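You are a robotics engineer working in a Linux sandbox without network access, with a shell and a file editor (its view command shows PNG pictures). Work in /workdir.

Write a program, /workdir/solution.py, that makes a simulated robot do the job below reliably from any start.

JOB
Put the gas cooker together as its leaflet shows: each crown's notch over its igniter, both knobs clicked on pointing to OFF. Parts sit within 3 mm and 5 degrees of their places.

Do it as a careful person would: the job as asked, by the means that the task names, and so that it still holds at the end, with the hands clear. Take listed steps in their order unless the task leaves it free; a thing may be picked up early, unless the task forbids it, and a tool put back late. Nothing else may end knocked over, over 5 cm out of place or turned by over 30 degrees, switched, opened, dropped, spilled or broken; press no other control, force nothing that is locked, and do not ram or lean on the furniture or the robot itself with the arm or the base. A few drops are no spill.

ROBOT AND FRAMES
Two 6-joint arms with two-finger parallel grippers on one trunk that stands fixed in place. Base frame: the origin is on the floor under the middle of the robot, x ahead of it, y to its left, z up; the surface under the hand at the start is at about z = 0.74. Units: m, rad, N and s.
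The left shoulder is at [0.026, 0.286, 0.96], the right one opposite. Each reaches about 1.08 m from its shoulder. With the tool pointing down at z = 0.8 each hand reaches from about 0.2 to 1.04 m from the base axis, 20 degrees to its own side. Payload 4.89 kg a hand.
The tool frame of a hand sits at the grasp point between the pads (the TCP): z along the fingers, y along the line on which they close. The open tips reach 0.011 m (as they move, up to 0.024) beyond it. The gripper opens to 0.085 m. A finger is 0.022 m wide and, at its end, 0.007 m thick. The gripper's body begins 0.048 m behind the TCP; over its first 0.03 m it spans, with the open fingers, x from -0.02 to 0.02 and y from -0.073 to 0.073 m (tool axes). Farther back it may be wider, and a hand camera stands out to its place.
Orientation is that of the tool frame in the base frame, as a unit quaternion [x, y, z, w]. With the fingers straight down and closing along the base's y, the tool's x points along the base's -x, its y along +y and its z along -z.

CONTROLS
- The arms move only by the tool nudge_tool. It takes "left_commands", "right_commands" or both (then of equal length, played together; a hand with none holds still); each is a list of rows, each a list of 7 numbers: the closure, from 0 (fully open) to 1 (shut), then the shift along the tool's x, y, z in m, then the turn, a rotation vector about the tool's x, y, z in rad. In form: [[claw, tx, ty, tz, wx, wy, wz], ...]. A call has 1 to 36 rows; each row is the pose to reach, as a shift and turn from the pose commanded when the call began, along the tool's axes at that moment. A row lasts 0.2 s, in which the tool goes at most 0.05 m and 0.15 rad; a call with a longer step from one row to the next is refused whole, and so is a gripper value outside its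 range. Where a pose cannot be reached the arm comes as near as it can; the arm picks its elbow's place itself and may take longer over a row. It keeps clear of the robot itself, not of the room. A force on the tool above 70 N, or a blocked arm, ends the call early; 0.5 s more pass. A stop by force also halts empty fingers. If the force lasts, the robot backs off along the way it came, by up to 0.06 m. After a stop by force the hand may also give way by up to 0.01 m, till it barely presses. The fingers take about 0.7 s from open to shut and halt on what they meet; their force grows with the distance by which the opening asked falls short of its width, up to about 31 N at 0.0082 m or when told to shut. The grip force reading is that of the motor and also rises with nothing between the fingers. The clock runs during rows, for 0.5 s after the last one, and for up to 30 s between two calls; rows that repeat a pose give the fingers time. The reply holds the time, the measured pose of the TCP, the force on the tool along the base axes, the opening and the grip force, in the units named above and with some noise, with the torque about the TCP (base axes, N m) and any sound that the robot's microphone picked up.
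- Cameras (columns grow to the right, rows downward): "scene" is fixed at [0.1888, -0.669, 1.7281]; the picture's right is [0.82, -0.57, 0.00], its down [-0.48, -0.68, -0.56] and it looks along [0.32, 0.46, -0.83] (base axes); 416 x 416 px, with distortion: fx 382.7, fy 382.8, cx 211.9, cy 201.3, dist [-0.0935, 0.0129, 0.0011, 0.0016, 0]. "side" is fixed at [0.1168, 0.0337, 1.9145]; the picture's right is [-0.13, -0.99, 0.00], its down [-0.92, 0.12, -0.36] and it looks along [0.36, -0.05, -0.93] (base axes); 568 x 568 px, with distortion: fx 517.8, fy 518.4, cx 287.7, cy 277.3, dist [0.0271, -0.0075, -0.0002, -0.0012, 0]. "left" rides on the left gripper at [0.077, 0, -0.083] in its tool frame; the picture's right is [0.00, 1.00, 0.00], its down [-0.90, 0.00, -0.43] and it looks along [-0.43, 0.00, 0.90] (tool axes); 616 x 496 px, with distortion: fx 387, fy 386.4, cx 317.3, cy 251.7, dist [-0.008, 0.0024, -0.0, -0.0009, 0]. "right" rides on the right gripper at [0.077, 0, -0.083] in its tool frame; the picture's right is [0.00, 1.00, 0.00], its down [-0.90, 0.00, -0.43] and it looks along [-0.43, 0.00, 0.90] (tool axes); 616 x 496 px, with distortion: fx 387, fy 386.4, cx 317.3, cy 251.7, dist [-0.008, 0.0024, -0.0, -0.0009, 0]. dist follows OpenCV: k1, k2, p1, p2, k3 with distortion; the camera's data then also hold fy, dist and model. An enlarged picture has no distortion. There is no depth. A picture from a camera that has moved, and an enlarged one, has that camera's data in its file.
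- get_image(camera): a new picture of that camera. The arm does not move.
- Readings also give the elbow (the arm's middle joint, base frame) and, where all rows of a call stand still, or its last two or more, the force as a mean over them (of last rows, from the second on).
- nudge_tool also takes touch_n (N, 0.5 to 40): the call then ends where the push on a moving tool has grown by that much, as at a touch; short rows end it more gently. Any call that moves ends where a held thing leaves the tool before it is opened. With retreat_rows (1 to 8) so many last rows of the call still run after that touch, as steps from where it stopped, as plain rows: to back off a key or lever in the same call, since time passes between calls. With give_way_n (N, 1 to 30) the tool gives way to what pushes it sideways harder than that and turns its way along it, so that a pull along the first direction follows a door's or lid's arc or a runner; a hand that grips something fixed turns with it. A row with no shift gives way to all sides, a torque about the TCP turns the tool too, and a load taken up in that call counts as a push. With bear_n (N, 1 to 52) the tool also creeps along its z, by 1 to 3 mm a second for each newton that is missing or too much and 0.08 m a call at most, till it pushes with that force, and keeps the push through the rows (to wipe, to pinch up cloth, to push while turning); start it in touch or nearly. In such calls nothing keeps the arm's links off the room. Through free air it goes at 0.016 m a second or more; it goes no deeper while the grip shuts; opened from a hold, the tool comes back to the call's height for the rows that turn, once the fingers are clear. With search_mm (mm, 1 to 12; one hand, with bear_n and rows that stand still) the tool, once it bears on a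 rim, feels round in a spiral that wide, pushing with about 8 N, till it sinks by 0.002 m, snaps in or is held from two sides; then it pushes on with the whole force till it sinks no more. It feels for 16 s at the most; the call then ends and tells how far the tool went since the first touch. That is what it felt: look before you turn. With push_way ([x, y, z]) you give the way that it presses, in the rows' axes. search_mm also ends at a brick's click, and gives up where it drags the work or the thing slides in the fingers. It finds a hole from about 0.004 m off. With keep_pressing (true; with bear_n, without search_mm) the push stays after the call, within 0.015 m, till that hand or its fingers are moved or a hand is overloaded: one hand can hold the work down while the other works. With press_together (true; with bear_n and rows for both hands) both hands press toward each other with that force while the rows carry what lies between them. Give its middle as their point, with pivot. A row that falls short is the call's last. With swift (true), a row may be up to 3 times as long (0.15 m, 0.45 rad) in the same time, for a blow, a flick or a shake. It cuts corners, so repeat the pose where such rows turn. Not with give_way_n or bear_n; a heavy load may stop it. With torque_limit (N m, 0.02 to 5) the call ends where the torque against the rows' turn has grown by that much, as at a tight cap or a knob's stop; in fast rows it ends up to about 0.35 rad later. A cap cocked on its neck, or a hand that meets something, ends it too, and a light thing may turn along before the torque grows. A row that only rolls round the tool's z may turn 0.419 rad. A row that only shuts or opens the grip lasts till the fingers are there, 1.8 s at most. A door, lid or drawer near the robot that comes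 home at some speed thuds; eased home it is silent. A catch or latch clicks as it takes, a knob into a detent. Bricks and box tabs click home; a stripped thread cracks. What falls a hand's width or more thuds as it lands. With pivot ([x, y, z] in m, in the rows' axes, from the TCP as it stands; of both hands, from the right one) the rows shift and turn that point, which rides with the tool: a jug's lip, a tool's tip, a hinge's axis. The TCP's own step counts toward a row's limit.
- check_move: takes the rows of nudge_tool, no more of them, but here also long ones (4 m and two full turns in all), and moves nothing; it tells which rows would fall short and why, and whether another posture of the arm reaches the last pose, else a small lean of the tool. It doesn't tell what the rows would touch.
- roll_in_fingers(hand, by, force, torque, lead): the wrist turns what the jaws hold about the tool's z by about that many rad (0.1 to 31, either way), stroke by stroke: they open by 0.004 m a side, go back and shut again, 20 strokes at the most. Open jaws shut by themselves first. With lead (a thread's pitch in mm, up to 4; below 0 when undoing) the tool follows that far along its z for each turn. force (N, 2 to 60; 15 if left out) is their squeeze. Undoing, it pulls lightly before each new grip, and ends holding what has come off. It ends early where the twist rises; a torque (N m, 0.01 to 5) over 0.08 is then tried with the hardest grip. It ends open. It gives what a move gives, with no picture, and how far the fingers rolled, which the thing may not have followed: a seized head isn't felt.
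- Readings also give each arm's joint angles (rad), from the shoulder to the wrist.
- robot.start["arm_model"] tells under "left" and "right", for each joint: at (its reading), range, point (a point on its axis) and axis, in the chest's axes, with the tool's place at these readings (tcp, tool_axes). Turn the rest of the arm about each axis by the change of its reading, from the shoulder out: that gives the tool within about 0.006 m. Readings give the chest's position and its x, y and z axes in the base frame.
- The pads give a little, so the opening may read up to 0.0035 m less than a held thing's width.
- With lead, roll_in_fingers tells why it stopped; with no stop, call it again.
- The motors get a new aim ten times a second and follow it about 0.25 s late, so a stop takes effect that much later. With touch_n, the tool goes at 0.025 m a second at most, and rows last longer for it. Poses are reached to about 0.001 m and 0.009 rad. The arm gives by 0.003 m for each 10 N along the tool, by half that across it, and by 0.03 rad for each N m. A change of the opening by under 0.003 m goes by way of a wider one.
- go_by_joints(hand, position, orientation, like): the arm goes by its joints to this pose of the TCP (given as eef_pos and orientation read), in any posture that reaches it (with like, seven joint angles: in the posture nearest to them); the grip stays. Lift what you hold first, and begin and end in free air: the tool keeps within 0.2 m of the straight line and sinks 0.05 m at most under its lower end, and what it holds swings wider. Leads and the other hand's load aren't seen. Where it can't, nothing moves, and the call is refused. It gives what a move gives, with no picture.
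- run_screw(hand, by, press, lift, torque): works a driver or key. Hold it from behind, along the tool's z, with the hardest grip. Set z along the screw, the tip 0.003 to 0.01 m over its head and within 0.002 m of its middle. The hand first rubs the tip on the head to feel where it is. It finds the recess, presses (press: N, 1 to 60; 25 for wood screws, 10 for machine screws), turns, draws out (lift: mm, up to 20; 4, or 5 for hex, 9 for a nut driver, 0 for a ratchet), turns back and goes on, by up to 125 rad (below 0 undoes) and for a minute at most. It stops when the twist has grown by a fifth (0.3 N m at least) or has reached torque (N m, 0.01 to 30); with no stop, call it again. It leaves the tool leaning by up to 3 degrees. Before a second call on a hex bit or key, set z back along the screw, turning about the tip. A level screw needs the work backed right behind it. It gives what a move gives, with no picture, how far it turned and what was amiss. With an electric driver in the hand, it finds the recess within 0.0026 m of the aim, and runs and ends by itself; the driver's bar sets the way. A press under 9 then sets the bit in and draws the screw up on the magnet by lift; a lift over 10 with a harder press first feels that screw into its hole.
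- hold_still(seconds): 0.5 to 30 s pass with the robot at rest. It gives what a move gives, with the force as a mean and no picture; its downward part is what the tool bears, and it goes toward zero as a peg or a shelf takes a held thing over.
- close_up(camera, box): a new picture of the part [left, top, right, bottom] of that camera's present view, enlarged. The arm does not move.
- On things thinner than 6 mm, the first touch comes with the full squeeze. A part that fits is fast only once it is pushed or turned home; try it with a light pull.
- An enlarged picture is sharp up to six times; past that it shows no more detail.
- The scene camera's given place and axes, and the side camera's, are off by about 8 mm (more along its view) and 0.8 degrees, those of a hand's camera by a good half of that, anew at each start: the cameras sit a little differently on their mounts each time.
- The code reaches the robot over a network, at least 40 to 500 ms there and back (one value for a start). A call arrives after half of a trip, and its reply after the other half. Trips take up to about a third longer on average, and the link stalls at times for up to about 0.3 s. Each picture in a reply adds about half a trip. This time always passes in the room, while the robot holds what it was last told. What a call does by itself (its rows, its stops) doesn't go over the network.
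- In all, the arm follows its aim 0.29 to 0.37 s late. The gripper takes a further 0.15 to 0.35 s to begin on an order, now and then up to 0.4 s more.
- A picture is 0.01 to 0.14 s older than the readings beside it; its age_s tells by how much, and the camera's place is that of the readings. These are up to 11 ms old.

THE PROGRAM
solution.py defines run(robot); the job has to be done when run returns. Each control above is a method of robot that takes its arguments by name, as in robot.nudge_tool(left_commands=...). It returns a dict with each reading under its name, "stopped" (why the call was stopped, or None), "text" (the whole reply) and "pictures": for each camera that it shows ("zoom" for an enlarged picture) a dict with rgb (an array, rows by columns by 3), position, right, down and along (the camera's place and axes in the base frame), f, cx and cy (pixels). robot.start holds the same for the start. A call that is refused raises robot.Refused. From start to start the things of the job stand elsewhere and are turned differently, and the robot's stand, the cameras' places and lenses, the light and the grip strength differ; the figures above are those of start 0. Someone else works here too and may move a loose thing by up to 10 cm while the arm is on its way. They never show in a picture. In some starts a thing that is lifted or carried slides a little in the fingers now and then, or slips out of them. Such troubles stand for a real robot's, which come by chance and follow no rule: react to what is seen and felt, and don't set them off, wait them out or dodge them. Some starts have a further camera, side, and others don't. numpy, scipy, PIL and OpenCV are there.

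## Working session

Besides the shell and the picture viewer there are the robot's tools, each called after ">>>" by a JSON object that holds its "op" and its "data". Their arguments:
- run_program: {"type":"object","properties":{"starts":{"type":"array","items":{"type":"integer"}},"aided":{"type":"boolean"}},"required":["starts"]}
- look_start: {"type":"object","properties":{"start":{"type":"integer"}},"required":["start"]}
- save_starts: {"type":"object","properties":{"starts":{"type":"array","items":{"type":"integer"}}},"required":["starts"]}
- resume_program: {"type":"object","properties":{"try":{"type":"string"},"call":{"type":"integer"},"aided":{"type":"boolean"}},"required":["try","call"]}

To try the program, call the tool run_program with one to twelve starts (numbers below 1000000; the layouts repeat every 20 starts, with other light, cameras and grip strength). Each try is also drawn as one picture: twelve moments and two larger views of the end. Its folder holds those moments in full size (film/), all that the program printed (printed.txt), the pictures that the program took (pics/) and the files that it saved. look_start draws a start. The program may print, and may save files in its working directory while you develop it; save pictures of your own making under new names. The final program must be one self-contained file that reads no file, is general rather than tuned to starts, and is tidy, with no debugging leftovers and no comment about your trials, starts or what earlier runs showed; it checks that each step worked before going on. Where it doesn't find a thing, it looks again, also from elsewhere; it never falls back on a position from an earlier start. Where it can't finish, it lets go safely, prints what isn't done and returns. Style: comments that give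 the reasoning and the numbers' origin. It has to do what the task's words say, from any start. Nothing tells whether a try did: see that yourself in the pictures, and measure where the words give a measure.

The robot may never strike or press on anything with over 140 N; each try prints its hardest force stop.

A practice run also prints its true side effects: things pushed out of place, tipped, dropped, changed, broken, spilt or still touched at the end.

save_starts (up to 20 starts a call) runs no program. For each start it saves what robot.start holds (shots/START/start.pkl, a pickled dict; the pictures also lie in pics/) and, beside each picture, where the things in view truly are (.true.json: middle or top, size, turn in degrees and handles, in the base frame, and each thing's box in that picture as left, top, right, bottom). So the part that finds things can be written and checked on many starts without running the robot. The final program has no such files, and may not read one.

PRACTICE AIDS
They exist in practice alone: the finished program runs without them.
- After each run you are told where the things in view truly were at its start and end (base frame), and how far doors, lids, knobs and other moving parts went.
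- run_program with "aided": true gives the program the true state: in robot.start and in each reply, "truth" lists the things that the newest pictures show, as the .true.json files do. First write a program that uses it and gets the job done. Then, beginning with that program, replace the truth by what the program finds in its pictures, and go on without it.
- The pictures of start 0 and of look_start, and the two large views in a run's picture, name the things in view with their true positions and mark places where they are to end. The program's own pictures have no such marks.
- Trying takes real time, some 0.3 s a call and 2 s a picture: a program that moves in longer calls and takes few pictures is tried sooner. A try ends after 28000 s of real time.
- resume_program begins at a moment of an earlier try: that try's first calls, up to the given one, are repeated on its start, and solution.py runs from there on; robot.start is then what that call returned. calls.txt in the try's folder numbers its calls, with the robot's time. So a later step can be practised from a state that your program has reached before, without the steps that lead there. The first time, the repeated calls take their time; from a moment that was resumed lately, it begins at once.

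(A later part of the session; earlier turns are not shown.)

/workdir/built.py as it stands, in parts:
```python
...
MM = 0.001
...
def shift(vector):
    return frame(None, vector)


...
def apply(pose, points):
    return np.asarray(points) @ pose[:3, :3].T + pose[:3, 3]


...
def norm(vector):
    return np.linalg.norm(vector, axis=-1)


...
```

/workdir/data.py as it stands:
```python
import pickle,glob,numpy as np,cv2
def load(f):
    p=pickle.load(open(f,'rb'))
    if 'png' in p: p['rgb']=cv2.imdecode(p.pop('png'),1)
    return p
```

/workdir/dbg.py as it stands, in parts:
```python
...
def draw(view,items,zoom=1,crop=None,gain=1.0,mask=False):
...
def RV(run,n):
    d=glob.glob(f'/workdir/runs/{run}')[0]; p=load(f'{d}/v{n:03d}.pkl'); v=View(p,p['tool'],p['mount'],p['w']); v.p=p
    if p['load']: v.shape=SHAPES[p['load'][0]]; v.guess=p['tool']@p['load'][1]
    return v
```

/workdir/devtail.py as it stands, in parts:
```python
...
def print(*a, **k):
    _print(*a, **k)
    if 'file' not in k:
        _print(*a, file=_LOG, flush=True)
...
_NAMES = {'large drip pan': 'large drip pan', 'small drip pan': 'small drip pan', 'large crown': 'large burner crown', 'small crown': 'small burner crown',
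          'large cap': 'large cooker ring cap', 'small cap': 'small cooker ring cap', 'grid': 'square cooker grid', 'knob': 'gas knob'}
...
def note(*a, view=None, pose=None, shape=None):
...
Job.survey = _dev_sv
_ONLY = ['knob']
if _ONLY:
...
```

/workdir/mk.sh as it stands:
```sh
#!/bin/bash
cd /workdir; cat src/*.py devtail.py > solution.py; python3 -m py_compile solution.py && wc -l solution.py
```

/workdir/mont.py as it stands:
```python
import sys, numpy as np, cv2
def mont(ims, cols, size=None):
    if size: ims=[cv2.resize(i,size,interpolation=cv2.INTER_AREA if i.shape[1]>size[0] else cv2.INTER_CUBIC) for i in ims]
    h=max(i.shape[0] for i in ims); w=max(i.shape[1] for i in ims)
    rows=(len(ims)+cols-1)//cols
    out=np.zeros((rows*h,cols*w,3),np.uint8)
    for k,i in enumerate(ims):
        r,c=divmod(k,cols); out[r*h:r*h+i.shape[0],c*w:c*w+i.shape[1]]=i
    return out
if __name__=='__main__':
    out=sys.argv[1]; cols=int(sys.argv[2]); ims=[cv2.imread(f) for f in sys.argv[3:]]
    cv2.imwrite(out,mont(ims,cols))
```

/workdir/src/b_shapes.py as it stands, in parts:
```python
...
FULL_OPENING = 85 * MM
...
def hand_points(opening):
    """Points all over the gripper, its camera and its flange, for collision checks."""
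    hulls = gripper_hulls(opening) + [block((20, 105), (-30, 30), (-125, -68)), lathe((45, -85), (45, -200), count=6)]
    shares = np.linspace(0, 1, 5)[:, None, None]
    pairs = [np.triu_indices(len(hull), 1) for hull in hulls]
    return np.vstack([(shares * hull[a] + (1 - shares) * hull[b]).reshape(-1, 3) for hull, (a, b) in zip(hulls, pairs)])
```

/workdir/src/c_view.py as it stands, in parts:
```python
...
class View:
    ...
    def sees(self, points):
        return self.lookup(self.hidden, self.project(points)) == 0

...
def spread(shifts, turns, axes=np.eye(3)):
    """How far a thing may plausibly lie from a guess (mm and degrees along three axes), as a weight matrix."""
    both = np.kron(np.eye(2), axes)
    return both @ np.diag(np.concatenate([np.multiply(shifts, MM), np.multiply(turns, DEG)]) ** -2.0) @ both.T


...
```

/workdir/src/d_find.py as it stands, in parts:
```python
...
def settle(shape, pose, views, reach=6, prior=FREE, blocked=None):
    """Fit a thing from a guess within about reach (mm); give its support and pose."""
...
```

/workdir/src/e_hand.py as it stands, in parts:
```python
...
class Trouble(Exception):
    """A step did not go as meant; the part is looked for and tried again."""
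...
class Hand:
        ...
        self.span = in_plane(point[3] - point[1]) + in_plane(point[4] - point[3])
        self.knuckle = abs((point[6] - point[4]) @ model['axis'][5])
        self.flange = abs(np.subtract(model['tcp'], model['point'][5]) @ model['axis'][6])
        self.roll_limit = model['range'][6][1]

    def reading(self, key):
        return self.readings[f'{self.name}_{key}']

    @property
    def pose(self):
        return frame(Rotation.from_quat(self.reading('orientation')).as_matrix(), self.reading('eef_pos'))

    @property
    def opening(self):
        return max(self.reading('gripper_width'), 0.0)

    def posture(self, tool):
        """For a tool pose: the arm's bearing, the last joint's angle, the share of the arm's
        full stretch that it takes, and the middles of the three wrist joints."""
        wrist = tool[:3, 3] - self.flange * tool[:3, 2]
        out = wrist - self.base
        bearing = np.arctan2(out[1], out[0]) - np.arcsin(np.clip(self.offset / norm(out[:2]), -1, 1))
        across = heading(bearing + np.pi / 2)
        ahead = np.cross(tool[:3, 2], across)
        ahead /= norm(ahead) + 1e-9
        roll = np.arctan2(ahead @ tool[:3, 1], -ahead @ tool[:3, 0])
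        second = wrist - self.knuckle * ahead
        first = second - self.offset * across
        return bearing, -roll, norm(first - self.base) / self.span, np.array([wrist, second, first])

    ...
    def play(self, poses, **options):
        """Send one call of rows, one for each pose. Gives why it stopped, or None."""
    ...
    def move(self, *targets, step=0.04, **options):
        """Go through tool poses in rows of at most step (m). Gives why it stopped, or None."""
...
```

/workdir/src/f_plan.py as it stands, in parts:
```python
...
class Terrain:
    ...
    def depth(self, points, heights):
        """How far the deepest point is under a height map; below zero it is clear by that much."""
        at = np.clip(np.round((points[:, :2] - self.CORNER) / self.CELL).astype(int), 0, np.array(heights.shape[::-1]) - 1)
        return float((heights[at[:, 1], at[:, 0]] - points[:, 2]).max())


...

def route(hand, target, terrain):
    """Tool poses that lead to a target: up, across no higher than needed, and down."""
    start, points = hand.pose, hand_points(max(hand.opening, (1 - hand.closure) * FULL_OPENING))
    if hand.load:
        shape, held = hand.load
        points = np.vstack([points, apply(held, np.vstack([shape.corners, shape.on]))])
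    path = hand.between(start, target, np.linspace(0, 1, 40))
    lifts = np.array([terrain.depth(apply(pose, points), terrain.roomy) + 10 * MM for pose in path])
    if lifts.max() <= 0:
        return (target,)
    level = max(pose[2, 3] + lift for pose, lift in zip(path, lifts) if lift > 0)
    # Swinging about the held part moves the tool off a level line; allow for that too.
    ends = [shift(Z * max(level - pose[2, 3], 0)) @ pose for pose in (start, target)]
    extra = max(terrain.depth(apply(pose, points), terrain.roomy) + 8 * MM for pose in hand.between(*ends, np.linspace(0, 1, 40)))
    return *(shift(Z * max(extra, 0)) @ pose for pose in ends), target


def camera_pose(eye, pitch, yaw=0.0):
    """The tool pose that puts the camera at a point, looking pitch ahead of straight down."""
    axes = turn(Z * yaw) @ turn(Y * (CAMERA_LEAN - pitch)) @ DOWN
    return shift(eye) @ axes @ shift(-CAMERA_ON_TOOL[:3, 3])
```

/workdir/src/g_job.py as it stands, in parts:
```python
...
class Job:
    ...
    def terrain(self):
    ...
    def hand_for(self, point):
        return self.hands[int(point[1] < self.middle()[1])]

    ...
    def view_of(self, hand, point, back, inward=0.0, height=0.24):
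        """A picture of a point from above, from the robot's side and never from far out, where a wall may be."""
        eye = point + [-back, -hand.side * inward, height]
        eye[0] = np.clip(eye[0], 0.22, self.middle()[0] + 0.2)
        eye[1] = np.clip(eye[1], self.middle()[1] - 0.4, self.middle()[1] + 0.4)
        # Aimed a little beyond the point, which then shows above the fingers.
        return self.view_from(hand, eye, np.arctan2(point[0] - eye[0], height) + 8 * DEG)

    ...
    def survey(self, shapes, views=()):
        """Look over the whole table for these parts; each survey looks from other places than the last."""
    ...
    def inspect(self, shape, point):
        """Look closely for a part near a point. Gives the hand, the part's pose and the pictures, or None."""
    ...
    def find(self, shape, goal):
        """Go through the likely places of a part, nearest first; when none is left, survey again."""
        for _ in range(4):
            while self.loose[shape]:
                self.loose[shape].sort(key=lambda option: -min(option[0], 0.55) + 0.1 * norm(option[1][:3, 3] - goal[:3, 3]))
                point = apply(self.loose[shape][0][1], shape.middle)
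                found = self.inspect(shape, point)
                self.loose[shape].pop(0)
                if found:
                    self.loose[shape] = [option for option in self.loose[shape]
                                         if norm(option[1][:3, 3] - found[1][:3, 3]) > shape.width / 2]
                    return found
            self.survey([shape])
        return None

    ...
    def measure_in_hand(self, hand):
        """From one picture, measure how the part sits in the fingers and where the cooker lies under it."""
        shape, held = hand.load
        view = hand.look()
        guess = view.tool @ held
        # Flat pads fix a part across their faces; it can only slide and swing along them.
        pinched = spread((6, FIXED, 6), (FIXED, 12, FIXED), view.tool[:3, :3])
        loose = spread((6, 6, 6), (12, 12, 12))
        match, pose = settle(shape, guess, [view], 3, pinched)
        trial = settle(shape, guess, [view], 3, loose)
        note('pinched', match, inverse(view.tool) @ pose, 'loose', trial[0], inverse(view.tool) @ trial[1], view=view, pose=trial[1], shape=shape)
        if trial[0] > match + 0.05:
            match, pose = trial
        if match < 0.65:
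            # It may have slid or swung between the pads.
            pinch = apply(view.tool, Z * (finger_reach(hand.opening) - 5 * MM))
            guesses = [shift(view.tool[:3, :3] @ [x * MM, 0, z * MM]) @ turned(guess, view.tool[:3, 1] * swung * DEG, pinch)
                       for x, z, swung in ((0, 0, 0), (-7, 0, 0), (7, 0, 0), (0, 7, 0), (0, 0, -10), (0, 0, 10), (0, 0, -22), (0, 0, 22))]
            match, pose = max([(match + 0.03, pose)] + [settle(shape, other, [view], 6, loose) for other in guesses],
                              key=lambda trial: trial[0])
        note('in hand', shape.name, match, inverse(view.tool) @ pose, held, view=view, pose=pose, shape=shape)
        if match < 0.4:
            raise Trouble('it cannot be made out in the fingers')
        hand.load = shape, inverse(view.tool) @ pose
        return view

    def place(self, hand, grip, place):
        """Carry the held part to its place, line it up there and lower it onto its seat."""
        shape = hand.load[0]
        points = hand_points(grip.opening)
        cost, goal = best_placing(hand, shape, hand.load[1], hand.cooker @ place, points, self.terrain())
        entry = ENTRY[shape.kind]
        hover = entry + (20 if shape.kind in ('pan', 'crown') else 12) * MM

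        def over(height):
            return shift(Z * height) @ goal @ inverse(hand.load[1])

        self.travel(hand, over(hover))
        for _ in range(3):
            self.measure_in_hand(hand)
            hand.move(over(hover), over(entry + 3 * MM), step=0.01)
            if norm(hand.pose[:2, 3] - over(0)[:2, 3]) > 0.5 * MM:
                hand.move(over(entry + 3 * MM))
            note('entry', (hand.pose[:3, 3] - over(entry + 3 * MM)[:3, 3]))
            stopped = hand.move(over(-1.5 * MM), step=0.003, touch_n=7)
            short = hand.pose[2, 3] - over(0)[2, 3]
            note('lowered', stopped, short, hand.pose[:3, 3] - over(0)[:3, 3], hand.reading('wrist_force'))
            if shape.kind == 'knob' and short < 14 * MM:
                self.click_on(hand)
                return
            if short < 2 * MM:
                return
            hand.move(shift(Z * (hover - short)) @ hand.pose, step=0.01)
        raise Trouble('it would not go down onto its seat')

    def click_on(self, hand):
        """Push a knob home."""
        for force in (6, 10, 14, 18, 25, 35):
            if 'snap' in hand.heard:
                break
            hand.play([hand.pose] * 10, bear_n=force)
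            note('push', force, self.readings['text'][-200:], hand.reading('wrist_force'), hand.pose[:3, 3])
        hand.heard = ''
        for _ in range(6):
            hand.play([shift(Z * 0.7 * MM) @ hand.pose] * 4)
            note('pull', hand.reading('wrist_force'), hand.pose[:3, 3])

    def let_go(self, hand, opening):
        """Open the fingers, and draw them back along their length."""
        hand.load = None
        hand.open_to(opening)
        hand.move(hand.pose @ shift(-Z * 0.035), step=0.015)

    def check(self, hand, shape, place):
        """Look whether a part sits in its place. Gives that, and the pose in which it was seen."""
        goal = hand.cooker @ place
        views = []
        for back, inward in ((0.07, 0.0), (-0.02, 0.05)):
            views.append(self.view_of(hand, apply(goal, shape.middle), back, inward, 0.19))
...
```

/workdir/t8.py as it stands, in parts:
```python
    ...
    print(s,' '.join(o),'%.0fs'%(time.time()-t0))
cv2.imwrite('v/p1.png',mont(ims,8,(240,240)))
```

```bash
cd /workdir; cut -c1-330 runs/012_start1/log.txt
```

```text
  [24 p9] cooker left <[577.7  30.1 802.4] tilt 0.0 yaw -0.1> [-1.4 -0.1  2.4] 
  [24 p9] cooker right <[578.1  29.9 801.6] tilt 0.0 yaw -0.0> [1.8 0.  5.1] 
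  [37 p15] survey knob 0.84@729,-117 0.82@652,312 
  [42 p17] grip knob left 0.262 <[652.6 312.9 749.2] tilt 0.0 yaw -1.9> 
  [44 p18] closer knob 0.7827 (0.7205 0.9895) <[652.5 313.  749. ] tilt 1.0 yaw -1.6> 
  [47 p18] gripped 0.01 0.01 [0.4 0.8 0.4] 
  [50 p19] pinched 0.6352 <[-0.4  0.  40.9] tilt 176.4 yaw 180.0> loose 0.6923 <[-0.2  0.2 41.6] tilt 179.8 yaw -179.6>  | vs truth [0.3 0.4 1.2] tilt 0.1/1 yaw -0.7
  [50 p19] in hand knob 0.6923 <[-0.2  0.2 41.6] tilt 179.8 yaw -179.6> <[-0.4  0.  41.6] tilt 180.0 yaw 180.0>  | vs truth [0.3 0.4 1.2] tilt 0.1/1 yaw -0.7
  [51 p19] entry [0.1 0.  0.4] 
  [52 p19] call left TOUCH {'heard': 'snap'} <[454.9 121.9 846.8] tilt 179.4 yaw -179.7> [1.6, -0.7, -2.1] 
  [52 p19] lowered TOUCH 0.0008412 [ 0.1 -0.2  0.8] [1.6, -0.7, -2.1] 
  [53 p19] pull [1.2, -0.7, -3.2] [454.9 121.9 846.8] 
  [54 p19] call left None {'heard': 'pop'} <[454.7 121.8 849.6] tilt 179.6 yaw -179.7> [-1.0, 0.0, -0.5] 
  [54 p19] pull [-1.0, 0.0, -0.5] [454.7 121.8 849.6] 
  [55 p19] pull [0.2, -0.7, 0.0] [454.7 121.8 849.6] 
  [56 p19] pull [0.8, 0.6, -0.7] [454.9 121.9 850.8] 
  [57 p19] pull [0.5, -1.2, 0.2] [455.  121.8 851.8] 
  [58 p19] pull [0.2, -0.9, -0.5] [455.  121.8 851.8] 
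  [62 p20] check knob 0.7555 [0.3 3.3 1.1 0.5]  | vs truth [-0.2  0.6  2.4] tilt 1.1/0 yaw 0.4
  [64 p21] check knob 0.7601 [0.4 1.6 0.7 0.2]  | vs truth [0.3 0.4 0.7] tilt 0.7/0 yaw 0.2
  [69 p23] grip knob right 2.232 <[ 731.4 -118.   740.4] tilt 0.0 yaw 168.0> 
  [71 p24] closer knob 0.8249 (0.7997 0.9691) <[ 731.3 -118.1  740.3] tilt 0.3 yaw 168.2> 
  [74 p24] gripped 0.0099 0.01 [-1.3  0.2  0. ] 
  [77 p24] call right stopped in row 7 (right hand): the held thing left the tool; the commanded pose is now the measured one {} <[454.1 -62.6 882. ] tilt 179.8 yaw 0.1> [0.0, 0.1, -0.1] 
The knob of the small burner: it slipped out of the fingers.
  [104 p35] survey knob  
  [126 p45] survey knob 0.31@436,-102 
  [142 p52] survey knob 0.40@437,534 
  [166 p63] survey knob  
The knob of the small burner was not found.
Not done: knob of the small burner.
```

View /workdir/runs/012_start1/film.png

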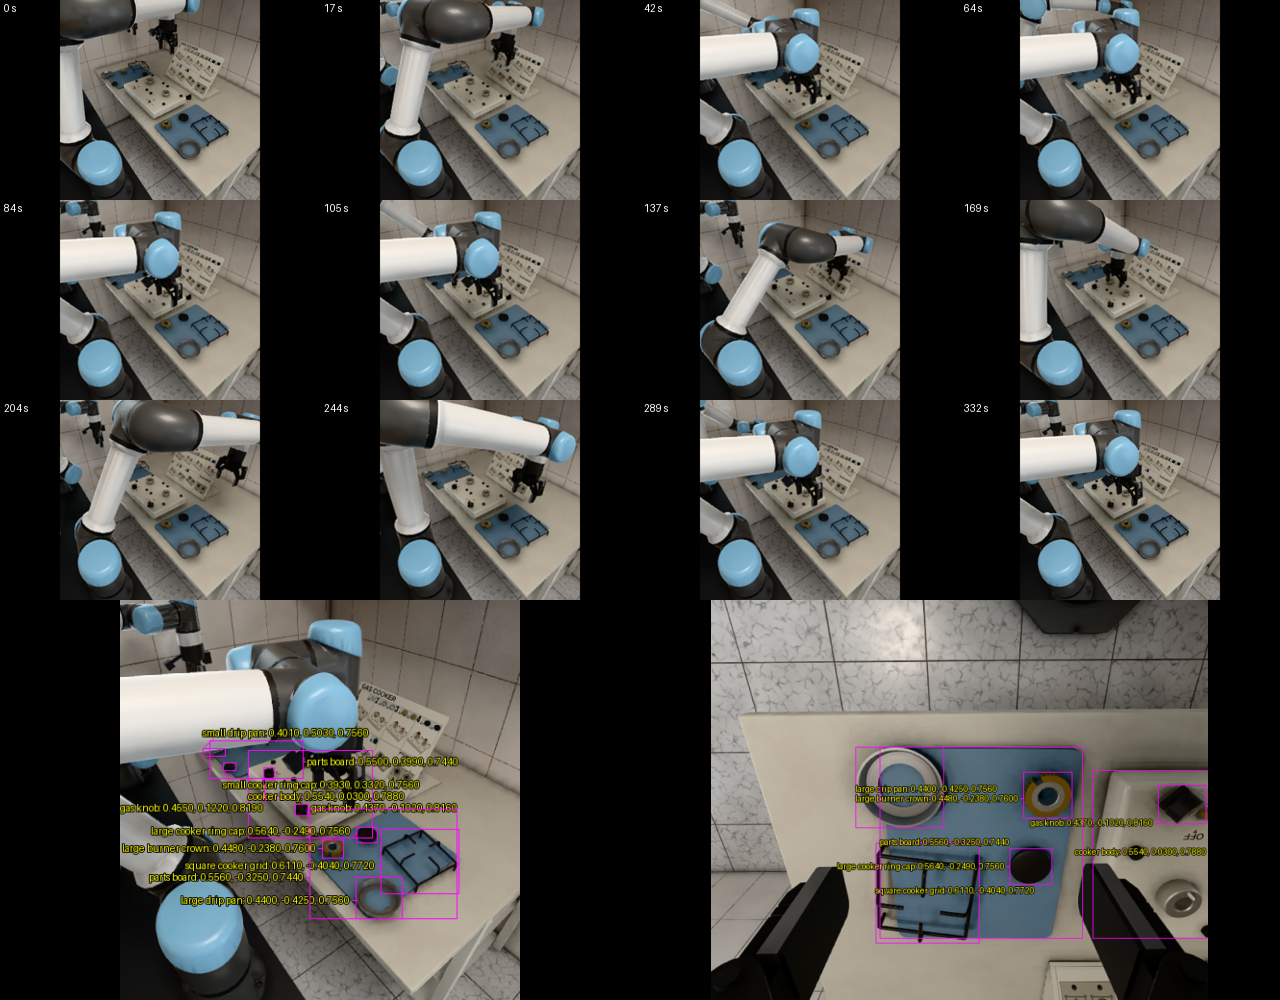

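```bash
cd /workdir && cat > t10.py <<'EOF'
from dbg import *
run=sys.argv[1]; name=sys.argv[2]; pt=np.array(eval(sys.argv[3])); half=float(sys.argv[4])
ims=[]
for n in eval(sys.argv[5]):
    v=RV(run,n)
    if not v.sees(pt): continue
    ts=[t for t in (v.p['truth'] or []) if name in t['name'] and norm(t['centre']-pt)<0.05]
    print(n,[{k:t[k] for k in t if k not in('box','name')} for t in ts][:1])
    im=draw(v,[],gain=1.6,crop=(pt,half,300)); cv2.putText(im,str(n),(5,20),0,.6,(0,0,255),2); ims.append(cv2.resize(im,(300,300)))
    if len(ims)==12: break
while len(ims)%4: ims.append(ims[0]*0)
cv2.imwrite('v/p1.png',np.vstack([np.hstack(ims[i:i+4]) for i in range(0,len(ims),4)]))
EOF
python3 t10.py 012_start1 knob "[.437,-.102,.816]" .05 "range(25,50)"
```

```text
25 [{'centre': [0.437, -0.102, 0.816], 'size': [0.036, 0.036, 0.028], 'yaw': 49.0, 'tilt': 138, 'foot_top_z': [0.793, 0.838]}]
26 [{'centre': [0.437, -0.102, 0.816], 'size': [0.036, 0.036, 0.028], 'yaw': 49.0, 'tilt': 138, 'foot_top_z': [0.793, 0.838]}]
31 [{'centre': [0.437, -0.102, 0.816], 'size': [0.036, 0.036, 0.028], 'yaw': 49.0, 'tilt': 138, 'foot_top_z': [0.793, 0.838]}]
33 [{'centre': [0.437, -0.102, 0.816], 'size': [0.036, 0.036, 0.028], 'yaw': 49.0, 'tilt': 138, 'foot_top_z': [0.793, 0.838]}]
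36 [{'centre': [0.437, -0.102, 0.816], 'size': [0.036, 0.036, 0.028], 'yaw': 49.0, 'tilt': 138, 'foot_top_z': [0.793, 0.838]}]
41 [{'centre': [0.437, -0.102, 0.816], 'size': [0.036, 0.036, 0.028], 'yaw': 49.0, 'tilt': 138, 'foot_top_z': [0.793, 0.838]}]
46 [{'centre': [0.437, -0.102, 0.816], 'size': [0.036, 0.036, 0.028], 'yaw': 49.0, 'tilt': 138, 'foot_top_z': [0.793, 0.838]}]
```

View /workdir/v/p1.png

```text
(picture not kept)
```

```bash
cd /workdir && python3 - <<'EOF'
def sub(f,a,b,n=1):
    s=open(f).read(); assert a in s,(f,a); open(f,'w').write(s.replace(a,b,n))
def between(f,a,b,new):
    s=open(f).read(); i=s.index(a); j=s.index(b,i); open(f,'w').write(s[:i]+new+s[j:])
G='src/g_job.py'; F='src/f_plan.py'
between(F,'def route(','def camera_pose','''def route(hand, target, terrain):
    """Tool poses that lead to a target in an arch over whatever stands on the way."""
    points = hand_points(max(hand.opening, (1 - hand.closure) * FULL_OPENING))
    spare = 20 * MM
    if hand.load:
        shape, held = hand.load
        points, spare = np.vstack([points, apply(held, np.vstack([shape.corners, shape.on]))]), 12 * MM
    shares = np.linspace(0, 1, 60)
    path = hand.between(hand.pose, target, shares)
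    lifts = np.array([max(terrain.depth(apply(pose, points), terrain.roomy) + spare, 0) for pose in path])
    # The arch is the taut string over the lifts that are needed.
    arch = [0]
    while arch[-1] < len(path) - 1:
        k = arch[-1]
        slopes = (lifts[k + 1:] - lifts[k]) / (shares[k + 1:] - shares[k])
        arch.append(len(path) - 1 - slopes[::-1].argmax())
    return *(shift(Z * lifts[k]) @ path[k] for k in arch if lifts[k] > 0), target


''')
between(G,'        # Flat pads fix','        if match < 0.65:','''        loose = spread((6, 6, 6), (12, 12, 12))
        match, pose = settle(shape, guess, [view], 3, loose)
''')
between(G,'            stopped = hand.move(over(-1.5','    def let_go','''            hand.heard = ''
            stopped = hand.move(over(-2.5 * MM), step=0.003, touch_n=7)
            short = hand.pose[2, 3] - over(0)[2, 3]
            note('lowered', stopped, short, hand.pose[:3, 3] - over(0)[:3, 3], hand.reading('wrist_force'))
            if shape.kind == 'knob':
                if not hand.clicked:
                    hand.play([hand.pose] * 10, bear_n=15, search_mm=3)
                    note('search', self.readings['text'][-300:], hand.pose[:3, 3] - over(0)[:3, 3])
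                if hand.clicked:
                    return
            elif short < 3.5 * MM:
                return
            hand.move(shift(Z * (hover - short)) @ hand.pose, step=0.01)
        raise Trouble('it would not go down onto its seat')

''')
sub('src/e_hand.py','''    def posture(self''','''    @property
    def clicked(self):
        """A knob snaps as it takes and pops as it comes off."""
        return self.heard.rfind('snap') > self.heard.rfind('pop')

    def posture(self''')
sub(G,"self.loose[shape].sort(key=lambda option: -min(option[0], 0.55) +","self.loose[shape].sort(key=lambda option: -min(option[0], 0.55) - (option[0] == 1) +")
s=open('devtail.py').read(); s=s[:s.index("_ONLY = [")]
s+='''
# statistics mode: picture a lost part from several sides, and go on with the next step
_fp = Job.fit_part
def _dev_find(self, shape, goal):
    while self.loose[shape]:
        self.loose[shape].sort(key=lambda option: -min(option[0], 0.55) - (option[0] == 1) + 0.1 * norm(option[1][:3, 3] - goal[:3, 3]))
        sure, pose = self.loose[shape][0]
        point = apply(pose, shape.middle)
        found = self.inspect(shape, point)
        self.loose[shape].pop(0)
        if sure == 1:
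            hand = self.hand_for(point)
            v = self.view_of(hand, point, 0.08, -0.07, 0.26)
            note('LOST', shape.name, point, found and found[1], [(t['centre'], t['tilt'], t['yaw']) for t in v.truth or [] if t['name'] == _NAMES[shape.name]])
            if not found:
                self.view_of(hand, point, 0.1, 0.07, 0.22)
                return None
        if found:
            self.loose[shape] = [o for o in self.loose[shape] if norm(o[1][:3, 3] - found[1][:3, 3]) > shape.width / 2]
            return found
    if getattr(self, '_again', None) is not shape:
        self._again = shape
        self.survey([shape])
        return self.find(shape, goal)
Job.find = _dev_find
Job.fit_part = lambda self, *a: (_fp(self, *a) or print('SKIPPED', a[0]) or True)
'''
open('devtail.py','w').write(s)
EOF
./mk.sh && python3 -c "
from dbg import *
print('ok')"; ls runs/012_start1; head -20 runs/012_start1/calls.txt | cut -c1-200
```

```text
1376 solution.py
ok
calls.txt
film
film.png
log.txt
pics
printed.txt
solution.py
v000.pkl
v001.pkl
v002.pkl
v003.pkl
v004.pkl
v005.pkl
v006.pkl
v007.pkl
v008.pkl
v009.pkl
v010.pkl
v011.pkl
v012.pkl
v013.pkl
v014.pkl
v015.pkl
v016.pkl
v017.pkl
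v018.pkl
v019.pkl
v020.pkl
v021.pkl
v022.pkl
v023.pkl
v024.pkl
v025.pkl
v026.pkl
v027.pkl
v028.pkl
v029.pkl
v030.pkl
v031.pkl
v032.pkl
v033.pkl
v034.pkl
v035.pkl
v036.pkl
v037.pkl
v038.pkl
v039.pkl
v040.pkl
v041.pkl
v042.pkl
v043.pkl
v044.pkl
v045.pkl
v046.pkl
v047.pkl
v048.pkl
v049.pkl
v050.pkl
v051.pkl
v052.pkl
v053.pkl
v054.pkl
v055.pkl
v056.pkl
v057.pkl
v058.pkl
v059.pkl
v060.pkl
v061.pkl
v062.pkl
v063.pkl
1 2.9 s nudge_tool
2 5.7 s nudge_tool
3 6.0 s get_image
4 8.4 s nudge_tool
5 8.8 s get_image
6 11.9 s nudge_tool
7 14.6 s nudge_tool
8 14.9 s get_image
9 17.3 s nudge_tool
10 17.6 s get_image
11 20.9 s nudge_tool
12 23.4 s nudge_tool
13 23.8 s get_image
14 27.6 s nudge_tool
15 28.0 s get_image
16 33.8 s nudge_tool
17 34.2 s get_image
18 38.7 s nudge_tool
19 41.9 s nudge_tool
20 42.3 s get_image
```

>>> {"op": "run_program", "data": {"starts": [2,3,4,5,7,8], "aided": true}}

```text
start 2: the program ran to its end; ended at 646 s after 304 calls; force stops 0; side effects: none; picture: runs/013_start2/film.png
truly, at the start (base frame, m): cooker body middle [0.653, -0.036, 0.788], turned 5.0 degrees; large drip pan middle [0.508, -0.463, 0.756], turned 150.0 degrees; large burner crown middle [0.743, -0.365, 0.76], turned -99.0 degrees; large cooker ring cap middle [0.639, -0.317, 0.756], turned -90.0 degrees; square cooker grid middle [0.768, -0.515, 0.772], turned 72.0 degrees; small drip pan middle [0.608, 0.399, 0.755], turned -74.0 degrees; small burner crown middle [0.519, 0.2, 0.76], turned -64.0 degrees; small cooker ring cap middle [0.603, 0.205, 0.756], turned -13.0 degrees; square cooker grid middle [0.819, 0.318, 0.772], turned 94.0 degrees; gas knob middle [0.596, -0.231, 0.754], turned 146.0 degrees; gas knob middle [0.697, 0.275, 0.762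], turned -100.0 degrees; parts board middle [0.654, 0.262, 0.744], turned -90.0 degrees; parts board middle [0.654, -0.402, 0.744], turned -90.0 degrees
truly, at the end (base frame, m): cooker body middle [0.653, -0.036, 0.788], turned 5.0 degrees; large drip pan middle [0.559, -0.021, 0.81], turned -176.0 degrees; large burner crown middle [0.559, -0.021, 0.826], turned -84.0 degrees; large cooker ring cap middle [0.559, -0.021, 0.839], turned -69.0 degrees; square cooker grid middle [0.743, -0.004, 0.83], turned 95.0 degrees; small drip pan middle [0.743, -0.003, 0.81], turned -100.0 degrees; small burner crown middle [0.743, -0.004, 0.826], turned -85.0 degrees; small cooker ring cap middle [0.742, -0.003, 0.839], turned -27.0 degrees; square cooker grid middle [0.56, -0.021, 0.83], turned 96.0 degrees; gas knob middle [0.57, -0.143, 0.818], turned 6.0 degrees; gas knob middle [0.754, -0.126, 0.818], turned 6.0 degrees; parts board middle [0.654, -0.402, 0.744], turned -90.0 degrees; parts board middle [0.654, 0.262, 0.744], turned -90.0 degrees
The small crown: it is no longer where it was seen.
The small cap: it slipped out of the fingers.
The grid of the large burner: it slipped out of the fingers.
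The knob of the small burner: it does not sit right.
The cooker is put together.

start 3: the program ran to its end; ended at 558 s after 292 calls; force stops 0; side effects: none; picture: runs/013_start3/film.png
truly, at the start (base frame, m): cooker body middle [0.654, -0.02, 0.788], turned -90.0 degrees; large drip pan middle [0.534, -0.485, 0.756], turned -79.0 degrees; large burner crown middle [0.544, -0.267, 0.76], turned -145.0 degrees; large cooker ring cap middle [0.639, -0.267, 0.756], turned -90.0 degrees; square cooker grid middle [0.749, -0.432, 0.772], turned 93.0 degrees; small drip pan middle [0.541, 0.395, 0.756], turned 98.0 degrees; small burner crown middle [0.532, 0.243, 0.76], turned -6.0 degrees; small cooker ring cap middle [0.656, 0.265, 0.756], turned -75.0 degrees; square cooker grid middle [0.714, 0.45, 0.772], turned 112.0 degrees; gas knob middle [0.72, -0.289, 0.762], turned 78.0 degrees; gas knob middle [0.907, 0.317, 0.754], turned -166.0 degrees; parts board middle [0.673, 0.335, 0.744], turned -87.0 degrees; parts board middle [0.654, -0.352, 0.744], turned -90.0 degrees
truly, at the end (base frame, m): cooker body middle [0.654, -0.02, 0.788], turned -90.0 degrees; large drip pan middle [0.678, 0.073, 0.81], turned 118.0 degrees; large burner crown middle [0.678, 0.071, 0.826], turned -179.0 degrees; large cooker ring cap middle [0.678, 0.071, 0.839], turned -64.0 degrees; square cooker grid middle [0.677, -0.112, 0.83], turned 90.0 degrees; small drip pan middle [0.678, -0.113, 0.81], turned 9.0 degrees; small burner crown middle [0.678, -0.112, 0.826], turned -180.0 degrees; small cooker ring cap middle [0.678, -0.112, 0.839], turned -104.0 degrees; square cooker grid middle [0.678, 0.073, 0.83], turned -180.0 degrees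; gas knob middle [0.555, 0.072, 0.818], turned -90.0 degrees; gas knob middle [0.555, -0.112, 0.818], turned -92.0 degrees; parts board middle [0.654, -0.352, 0.744], turned -90.0 degrees; parts board middle [0.673, 0.335, 0.744], turned -87.0 degrees
The large cap: it is no longer where it was seen.
The small cap: it does not sit right.
The cooker is put together.

start 4: the program ran to its end; ended at 462 s after 243 calls; force stops 0; side effects: none; picture: runs/013_start4/film.png
truly, at the start (base frame, m): cooker body middle [0.604, -0.07, 0.788], turned -90.0 degrees; large drip pan middle [0.49, -0.495, 0.756], turned -170.0 degrees; large burner crown middle [0.702, -0.394, 0.76], turned -10.0 degrees; large cooker ring cap middle [0.554, -0.379, 0.756], turned -83.0 degrees; square cooker grid middle [0.649, -0.532, 0.772], turned 1.0 degrees; small drip pan middle [0.506, 0.37, 0.756], turned -79.0 degrees; small burner crown middle [0.435, 0.22, 0.76], turned 11.0 degrees; small cooker ring cap middle [0.624, 0.218, 0.756], turned -75.0 degrees; square cooker grid middle [0.733, 0.364, 0.772], turned -36.0 degrees; gas knob middle [0.48, -0.377, 0.762], turned 2.0 degrees; gas knob middle [0.738, 0.183, 0.762], turned 168.0 degrees; parts board middle [0.598, 0.278, 0.744], turned -95.0 degrees; parts board middle [0.604, -0.402, 0.744], turned -90.0 degrees
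truly, at the end (base frame, m): cooker body middle [0.604, -0.07, 0.788], turned -90.0 degrees; large drip pan middle [0.628, 0.023, 0.81], turned -124.0 degrees; large burner crown middle [0.628, 0.022, 0.826], turned -180.0 degrees; large cooker ring cap middle [0.628, 0.022, 0.839], turned -53.0 degrees; square cooker grid middle [0.629, -0.163, 0.83], turned -90.0 degrees; small drip pan middle [0.628, -0.162, 0.81], turned -154.0 degrees; small burner crown middle [0.628, -0.162, 0.826], turned -180.0 degrees; small cooker ring cap middle [0.628, -0.163, 0.839], turned -105.0 degrees; square cooker grid middle [0.628, 0.022, 0.83], turned 90.0 degrees; gas knob middle [0.505, -0.162, 0.818], turned -90.0 degrees; gas knob middle [0.505, 0.022, 0.818], turned -89.0 degrees; parts board middle [0.598, 0.278, 0.744], turned -95.0 degrees; parts board middle [0.604, -0.402, 0.744], turned -90.0 degrees
The cooker is put together.

start 5: the program ran to its end; ended at 699 s after 431 calls; force stops 0; side effects: none; picture: runs/013_start5/film.png
truly, at the start (base frame, m): cooker body middle [0.604, -0.02, 0.788], turned -90.0 degrees; large drip pan middle [0.487, -0.388, 0.756], turned -18.0 degrees; large burner crown middle [0.507, -0.267, 0.76], turned 75.0 degrees; large cooker ring cap middle [0.589, -0.267, 0.756], turned -90.0 degrees; square cooker grid middle [0.743, -0.366, 0.776], turned 142.0 degrees; small drip pan middle [0.502, 0.406, 0.756], turned -9.0 degrees; small burner crown middle [0.514, 0.273, 0.76], turned 40.0 degrees; small cooker ring cap middle [0.618, 0.27, 0.756], turned -160.0 degrees; square cooker grid middle [0.74, 0.451, 0.772], turned -70.0 degrees; gas knob middle [0.78, -0.085, 0.754], turned 89.0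 degrees; gas knob middle [0.705, 0.27, 0.762], turned -178.0 degrees; parts board middle [0.634, 0.342, 0.744], turned -84.0 degrees; parts board middle [0.604, -0.352, 0.744], turned -90.0 degrees
truly, at the end (base frame, m): cooker body middle [0.604, -0.02, 0.788], turned -90.0 degrees; large drip pan middle [0.628, 0.073, 0.81], turned 41.0 degrees; large burner crown middle [0.627, 0.072, 0.826], turned -178.0 degrees; large cooker ring cap middle [0.627, 0.072, 0.839], turned -18.0 degrees; square cooker grid middle [0.629, -0.111, 0.83], turned -180.0 degrees; small drip pan middle [0.525, 0.258, 0.773], turned -44.0 degrees; small burner crown middle [0.514, 0.272, 0.76], turned 38.0 degrees; small cooker ring cap middle [0.627, -0.113, 0.832], turned -170.0 degrees; square cooker grid middle [0.627, 0.071, 0.83], turned 0.0 degrees; gas knob middle [0.505, -0.112, 0.818], turned -90.0 degrees; gas knob middle [0.505, 0.072, 0.818], turned -90.0 degrees; parts board middle [0.604, -0.352, 0.744], turned -90.0 degrees; parts board middle [0.634, 0.342, 0.744], turned -84.0 degrees
The small drip pan: it slipped out of the fingers.
The small drip pan was not found.
SKIPPED small drip pan
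The large crown: it slipped out of the fingers.
The small crown was not found.
SKIPPED small crown
The large cap: it is no longer where it was seen.
The small cap: it does not sit right.
The small cap: it does not sit right.
The small cap: it does not sit right.
The small cap: it is no longer where it was seen.
The small cap: it does not sit right.
The small cap: it is no longer where it was seen.
The small cap: it does not sit right.
The small cap: it is no longer where it was seen.
SKIPPED small cap
The knob of the small burner: it does not sit right.
The cooker is put together.

start 7: the program ran to its end; ended at 505 s after 271 calls; force stops 0; side effects: none; picture: runs/013_start7/film.png
truly, at the start (base frame, m): cooker body middle [0.508, 0.072, 0.788], turned -174.0 degrees; large drip pan middle [0.387, -0.393, 0.755], turned -77.0 degrees; large burner crown middle [0.36, -0.251, 0.76], turned 42.0 degrees; large cooker ring cap middle [0.536, -0.196, 0.756], turned 79.0 degrees; square cooker grid middle [0.573, -0.345, 0.772], turned 75.0 degrees; small drip pan middle [0.389, 0.521, 0.756], turned -104.0 degrees; small burner crown middle [0.455, 0.273, 0.752], turned -149.0 degrees; small cooker ring cap middle [0.533, 0.345, 0.756], turned -144.0 degrees; square cooker grid middle [0.548, 0.539, 0.772], turned 93.0 degrees; gas knob middle [0.645, -0.183, 0.762], turned -74.0 degrees; gas knob middle [0.673, 0.347, 0.762], turned -67.0 degrees; parts board middle [0.521, 0.417, 0.744], turned -87.0 degrees; parts board middle [0.504, -0.252, 0.744], turned -90.0 degrees; gas cooker leaflet middle [0.837, 0.099, 0.873], turned -91.0 degrees
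truly, at the end (base frame, m): cooker body middle [0.508, 0.072, 0.788], turned -174.0 degrees; large drip pan middle [0.602, 0.057, 0.81], turned -70.0 degrees; large burner crown middle [0.602, 0.058, 0.826], turned 96.0 degrees; large cooker ring cap middle [0.601, 0.058, 0.839], turned 85.0 degrees; square cooker grid middle [0.602, 0.059, 0.83], turned 6.0 degrees; small drip pan middle [0.419, 0.038, 0.81], turned -124.0 degrees; small burner crown middle [0.419, 0.038, 0.826], turned 96.0 degrees; small cooker ring cap middle [0.419, 0.038, 0.839], turned 167.0 degrees; square cooker grid middle [0.419, 0.038, 0.83], turned -174.0 degrees; gas knob middle [0.406, 0.16, 0.818], turned -174.0 degrees; gas knob middle [0.588, 0.18, 0.818], turned -173.0 degrees; parts board middle [0.504, -0.252, 0.744], turned -90.0 degrees; parts board middle [0.521, 0.417, 0.744], turned -87.0 degrees
The small cap: it slipped out of the fingers.
The small cap: it slipped out of the fingers.
The cooker is put together.

start 8: the program ran to its end; ended at 621 s after 284 calls; force stops 0; side effects: none; picture: runs/013_start8/film.png
truly, at the start (base frame, m): cooker body middle [0.604, -0.07, 0.788], turned -90.0 degrees; large drip pan middle [0.486, -0.526, 0.756], turned -63.0 degrees; large burner crown middle [0.519, -0.324, 0.76], turned -146.0 degrees; large cooker ring cap middle [0.637, -0.36, 0.756], turned -69.0 degrees; square cooker grid middle [0.701, -0.542, 0.772], turned -14.0 degrees; small drip pan middle [0.531, 0.397, 0.756], turned -135.0 degrees; small burner crown middle [0.704, 0.223, 0.76], turned -160.0 degrees; small cooker ring cap middle [0.573, 0.22, 0.756], turned -95.0 degrees; square cooker grid middle [0.752,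 0.348, 0.772], turned 82.0 degrees; gas knob middle [0.78, -0.287, 0.762], turned -42.0 degrees; gas knob middle [0.751, 0.157, 0.762], turned -24.0 degrees; parts board middle [0.627, -0.412, 0.744], turned -91.0 degrees; parts board middle [0.612, 0.267, 0.744], turned -91.0 degrees
truly, at the end (base frame, m): cooker body middle [0.604, -0.07, 0.788], turned -90.0 degrees; large drip pan middle [0.627, 0.022, 0.81], turned -140.0 degrees; large burner crown middle [0.627, 0.022, 0.826], turned -179.0 degrees; large cooker ring cap middle [0.627, 0.022, 0.839], turned -39.0 degrees; square cooker grid middle [0.627, -0.161, 0.83], turned -90.0 degrees; small drip pan middle [0.629, -0.162, 0.81], turned 134.0 degrees; small burner crown middle [0.627, -0.162, 0.826], turned -179.0 degrees; small cooker ring cap middle [0.628, -0.162, 0.839], turned -124.0 degrees; square cooker grid middle [0.627, 0.022, 0.83], turned 90.0 degrees; gas knob middle [0.505, 0.022, 0.818], turned -91.0 degrees; gas knob middle [0.505, -0.162, 0.818], turned -92.0 degrees; parts board middle [0.612, 0.267, 0.744], turned -91.0 degrees; parts board middle [0.627, -0.412, 0.744], turned -91.0 degrees
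The cooker is put together.
```

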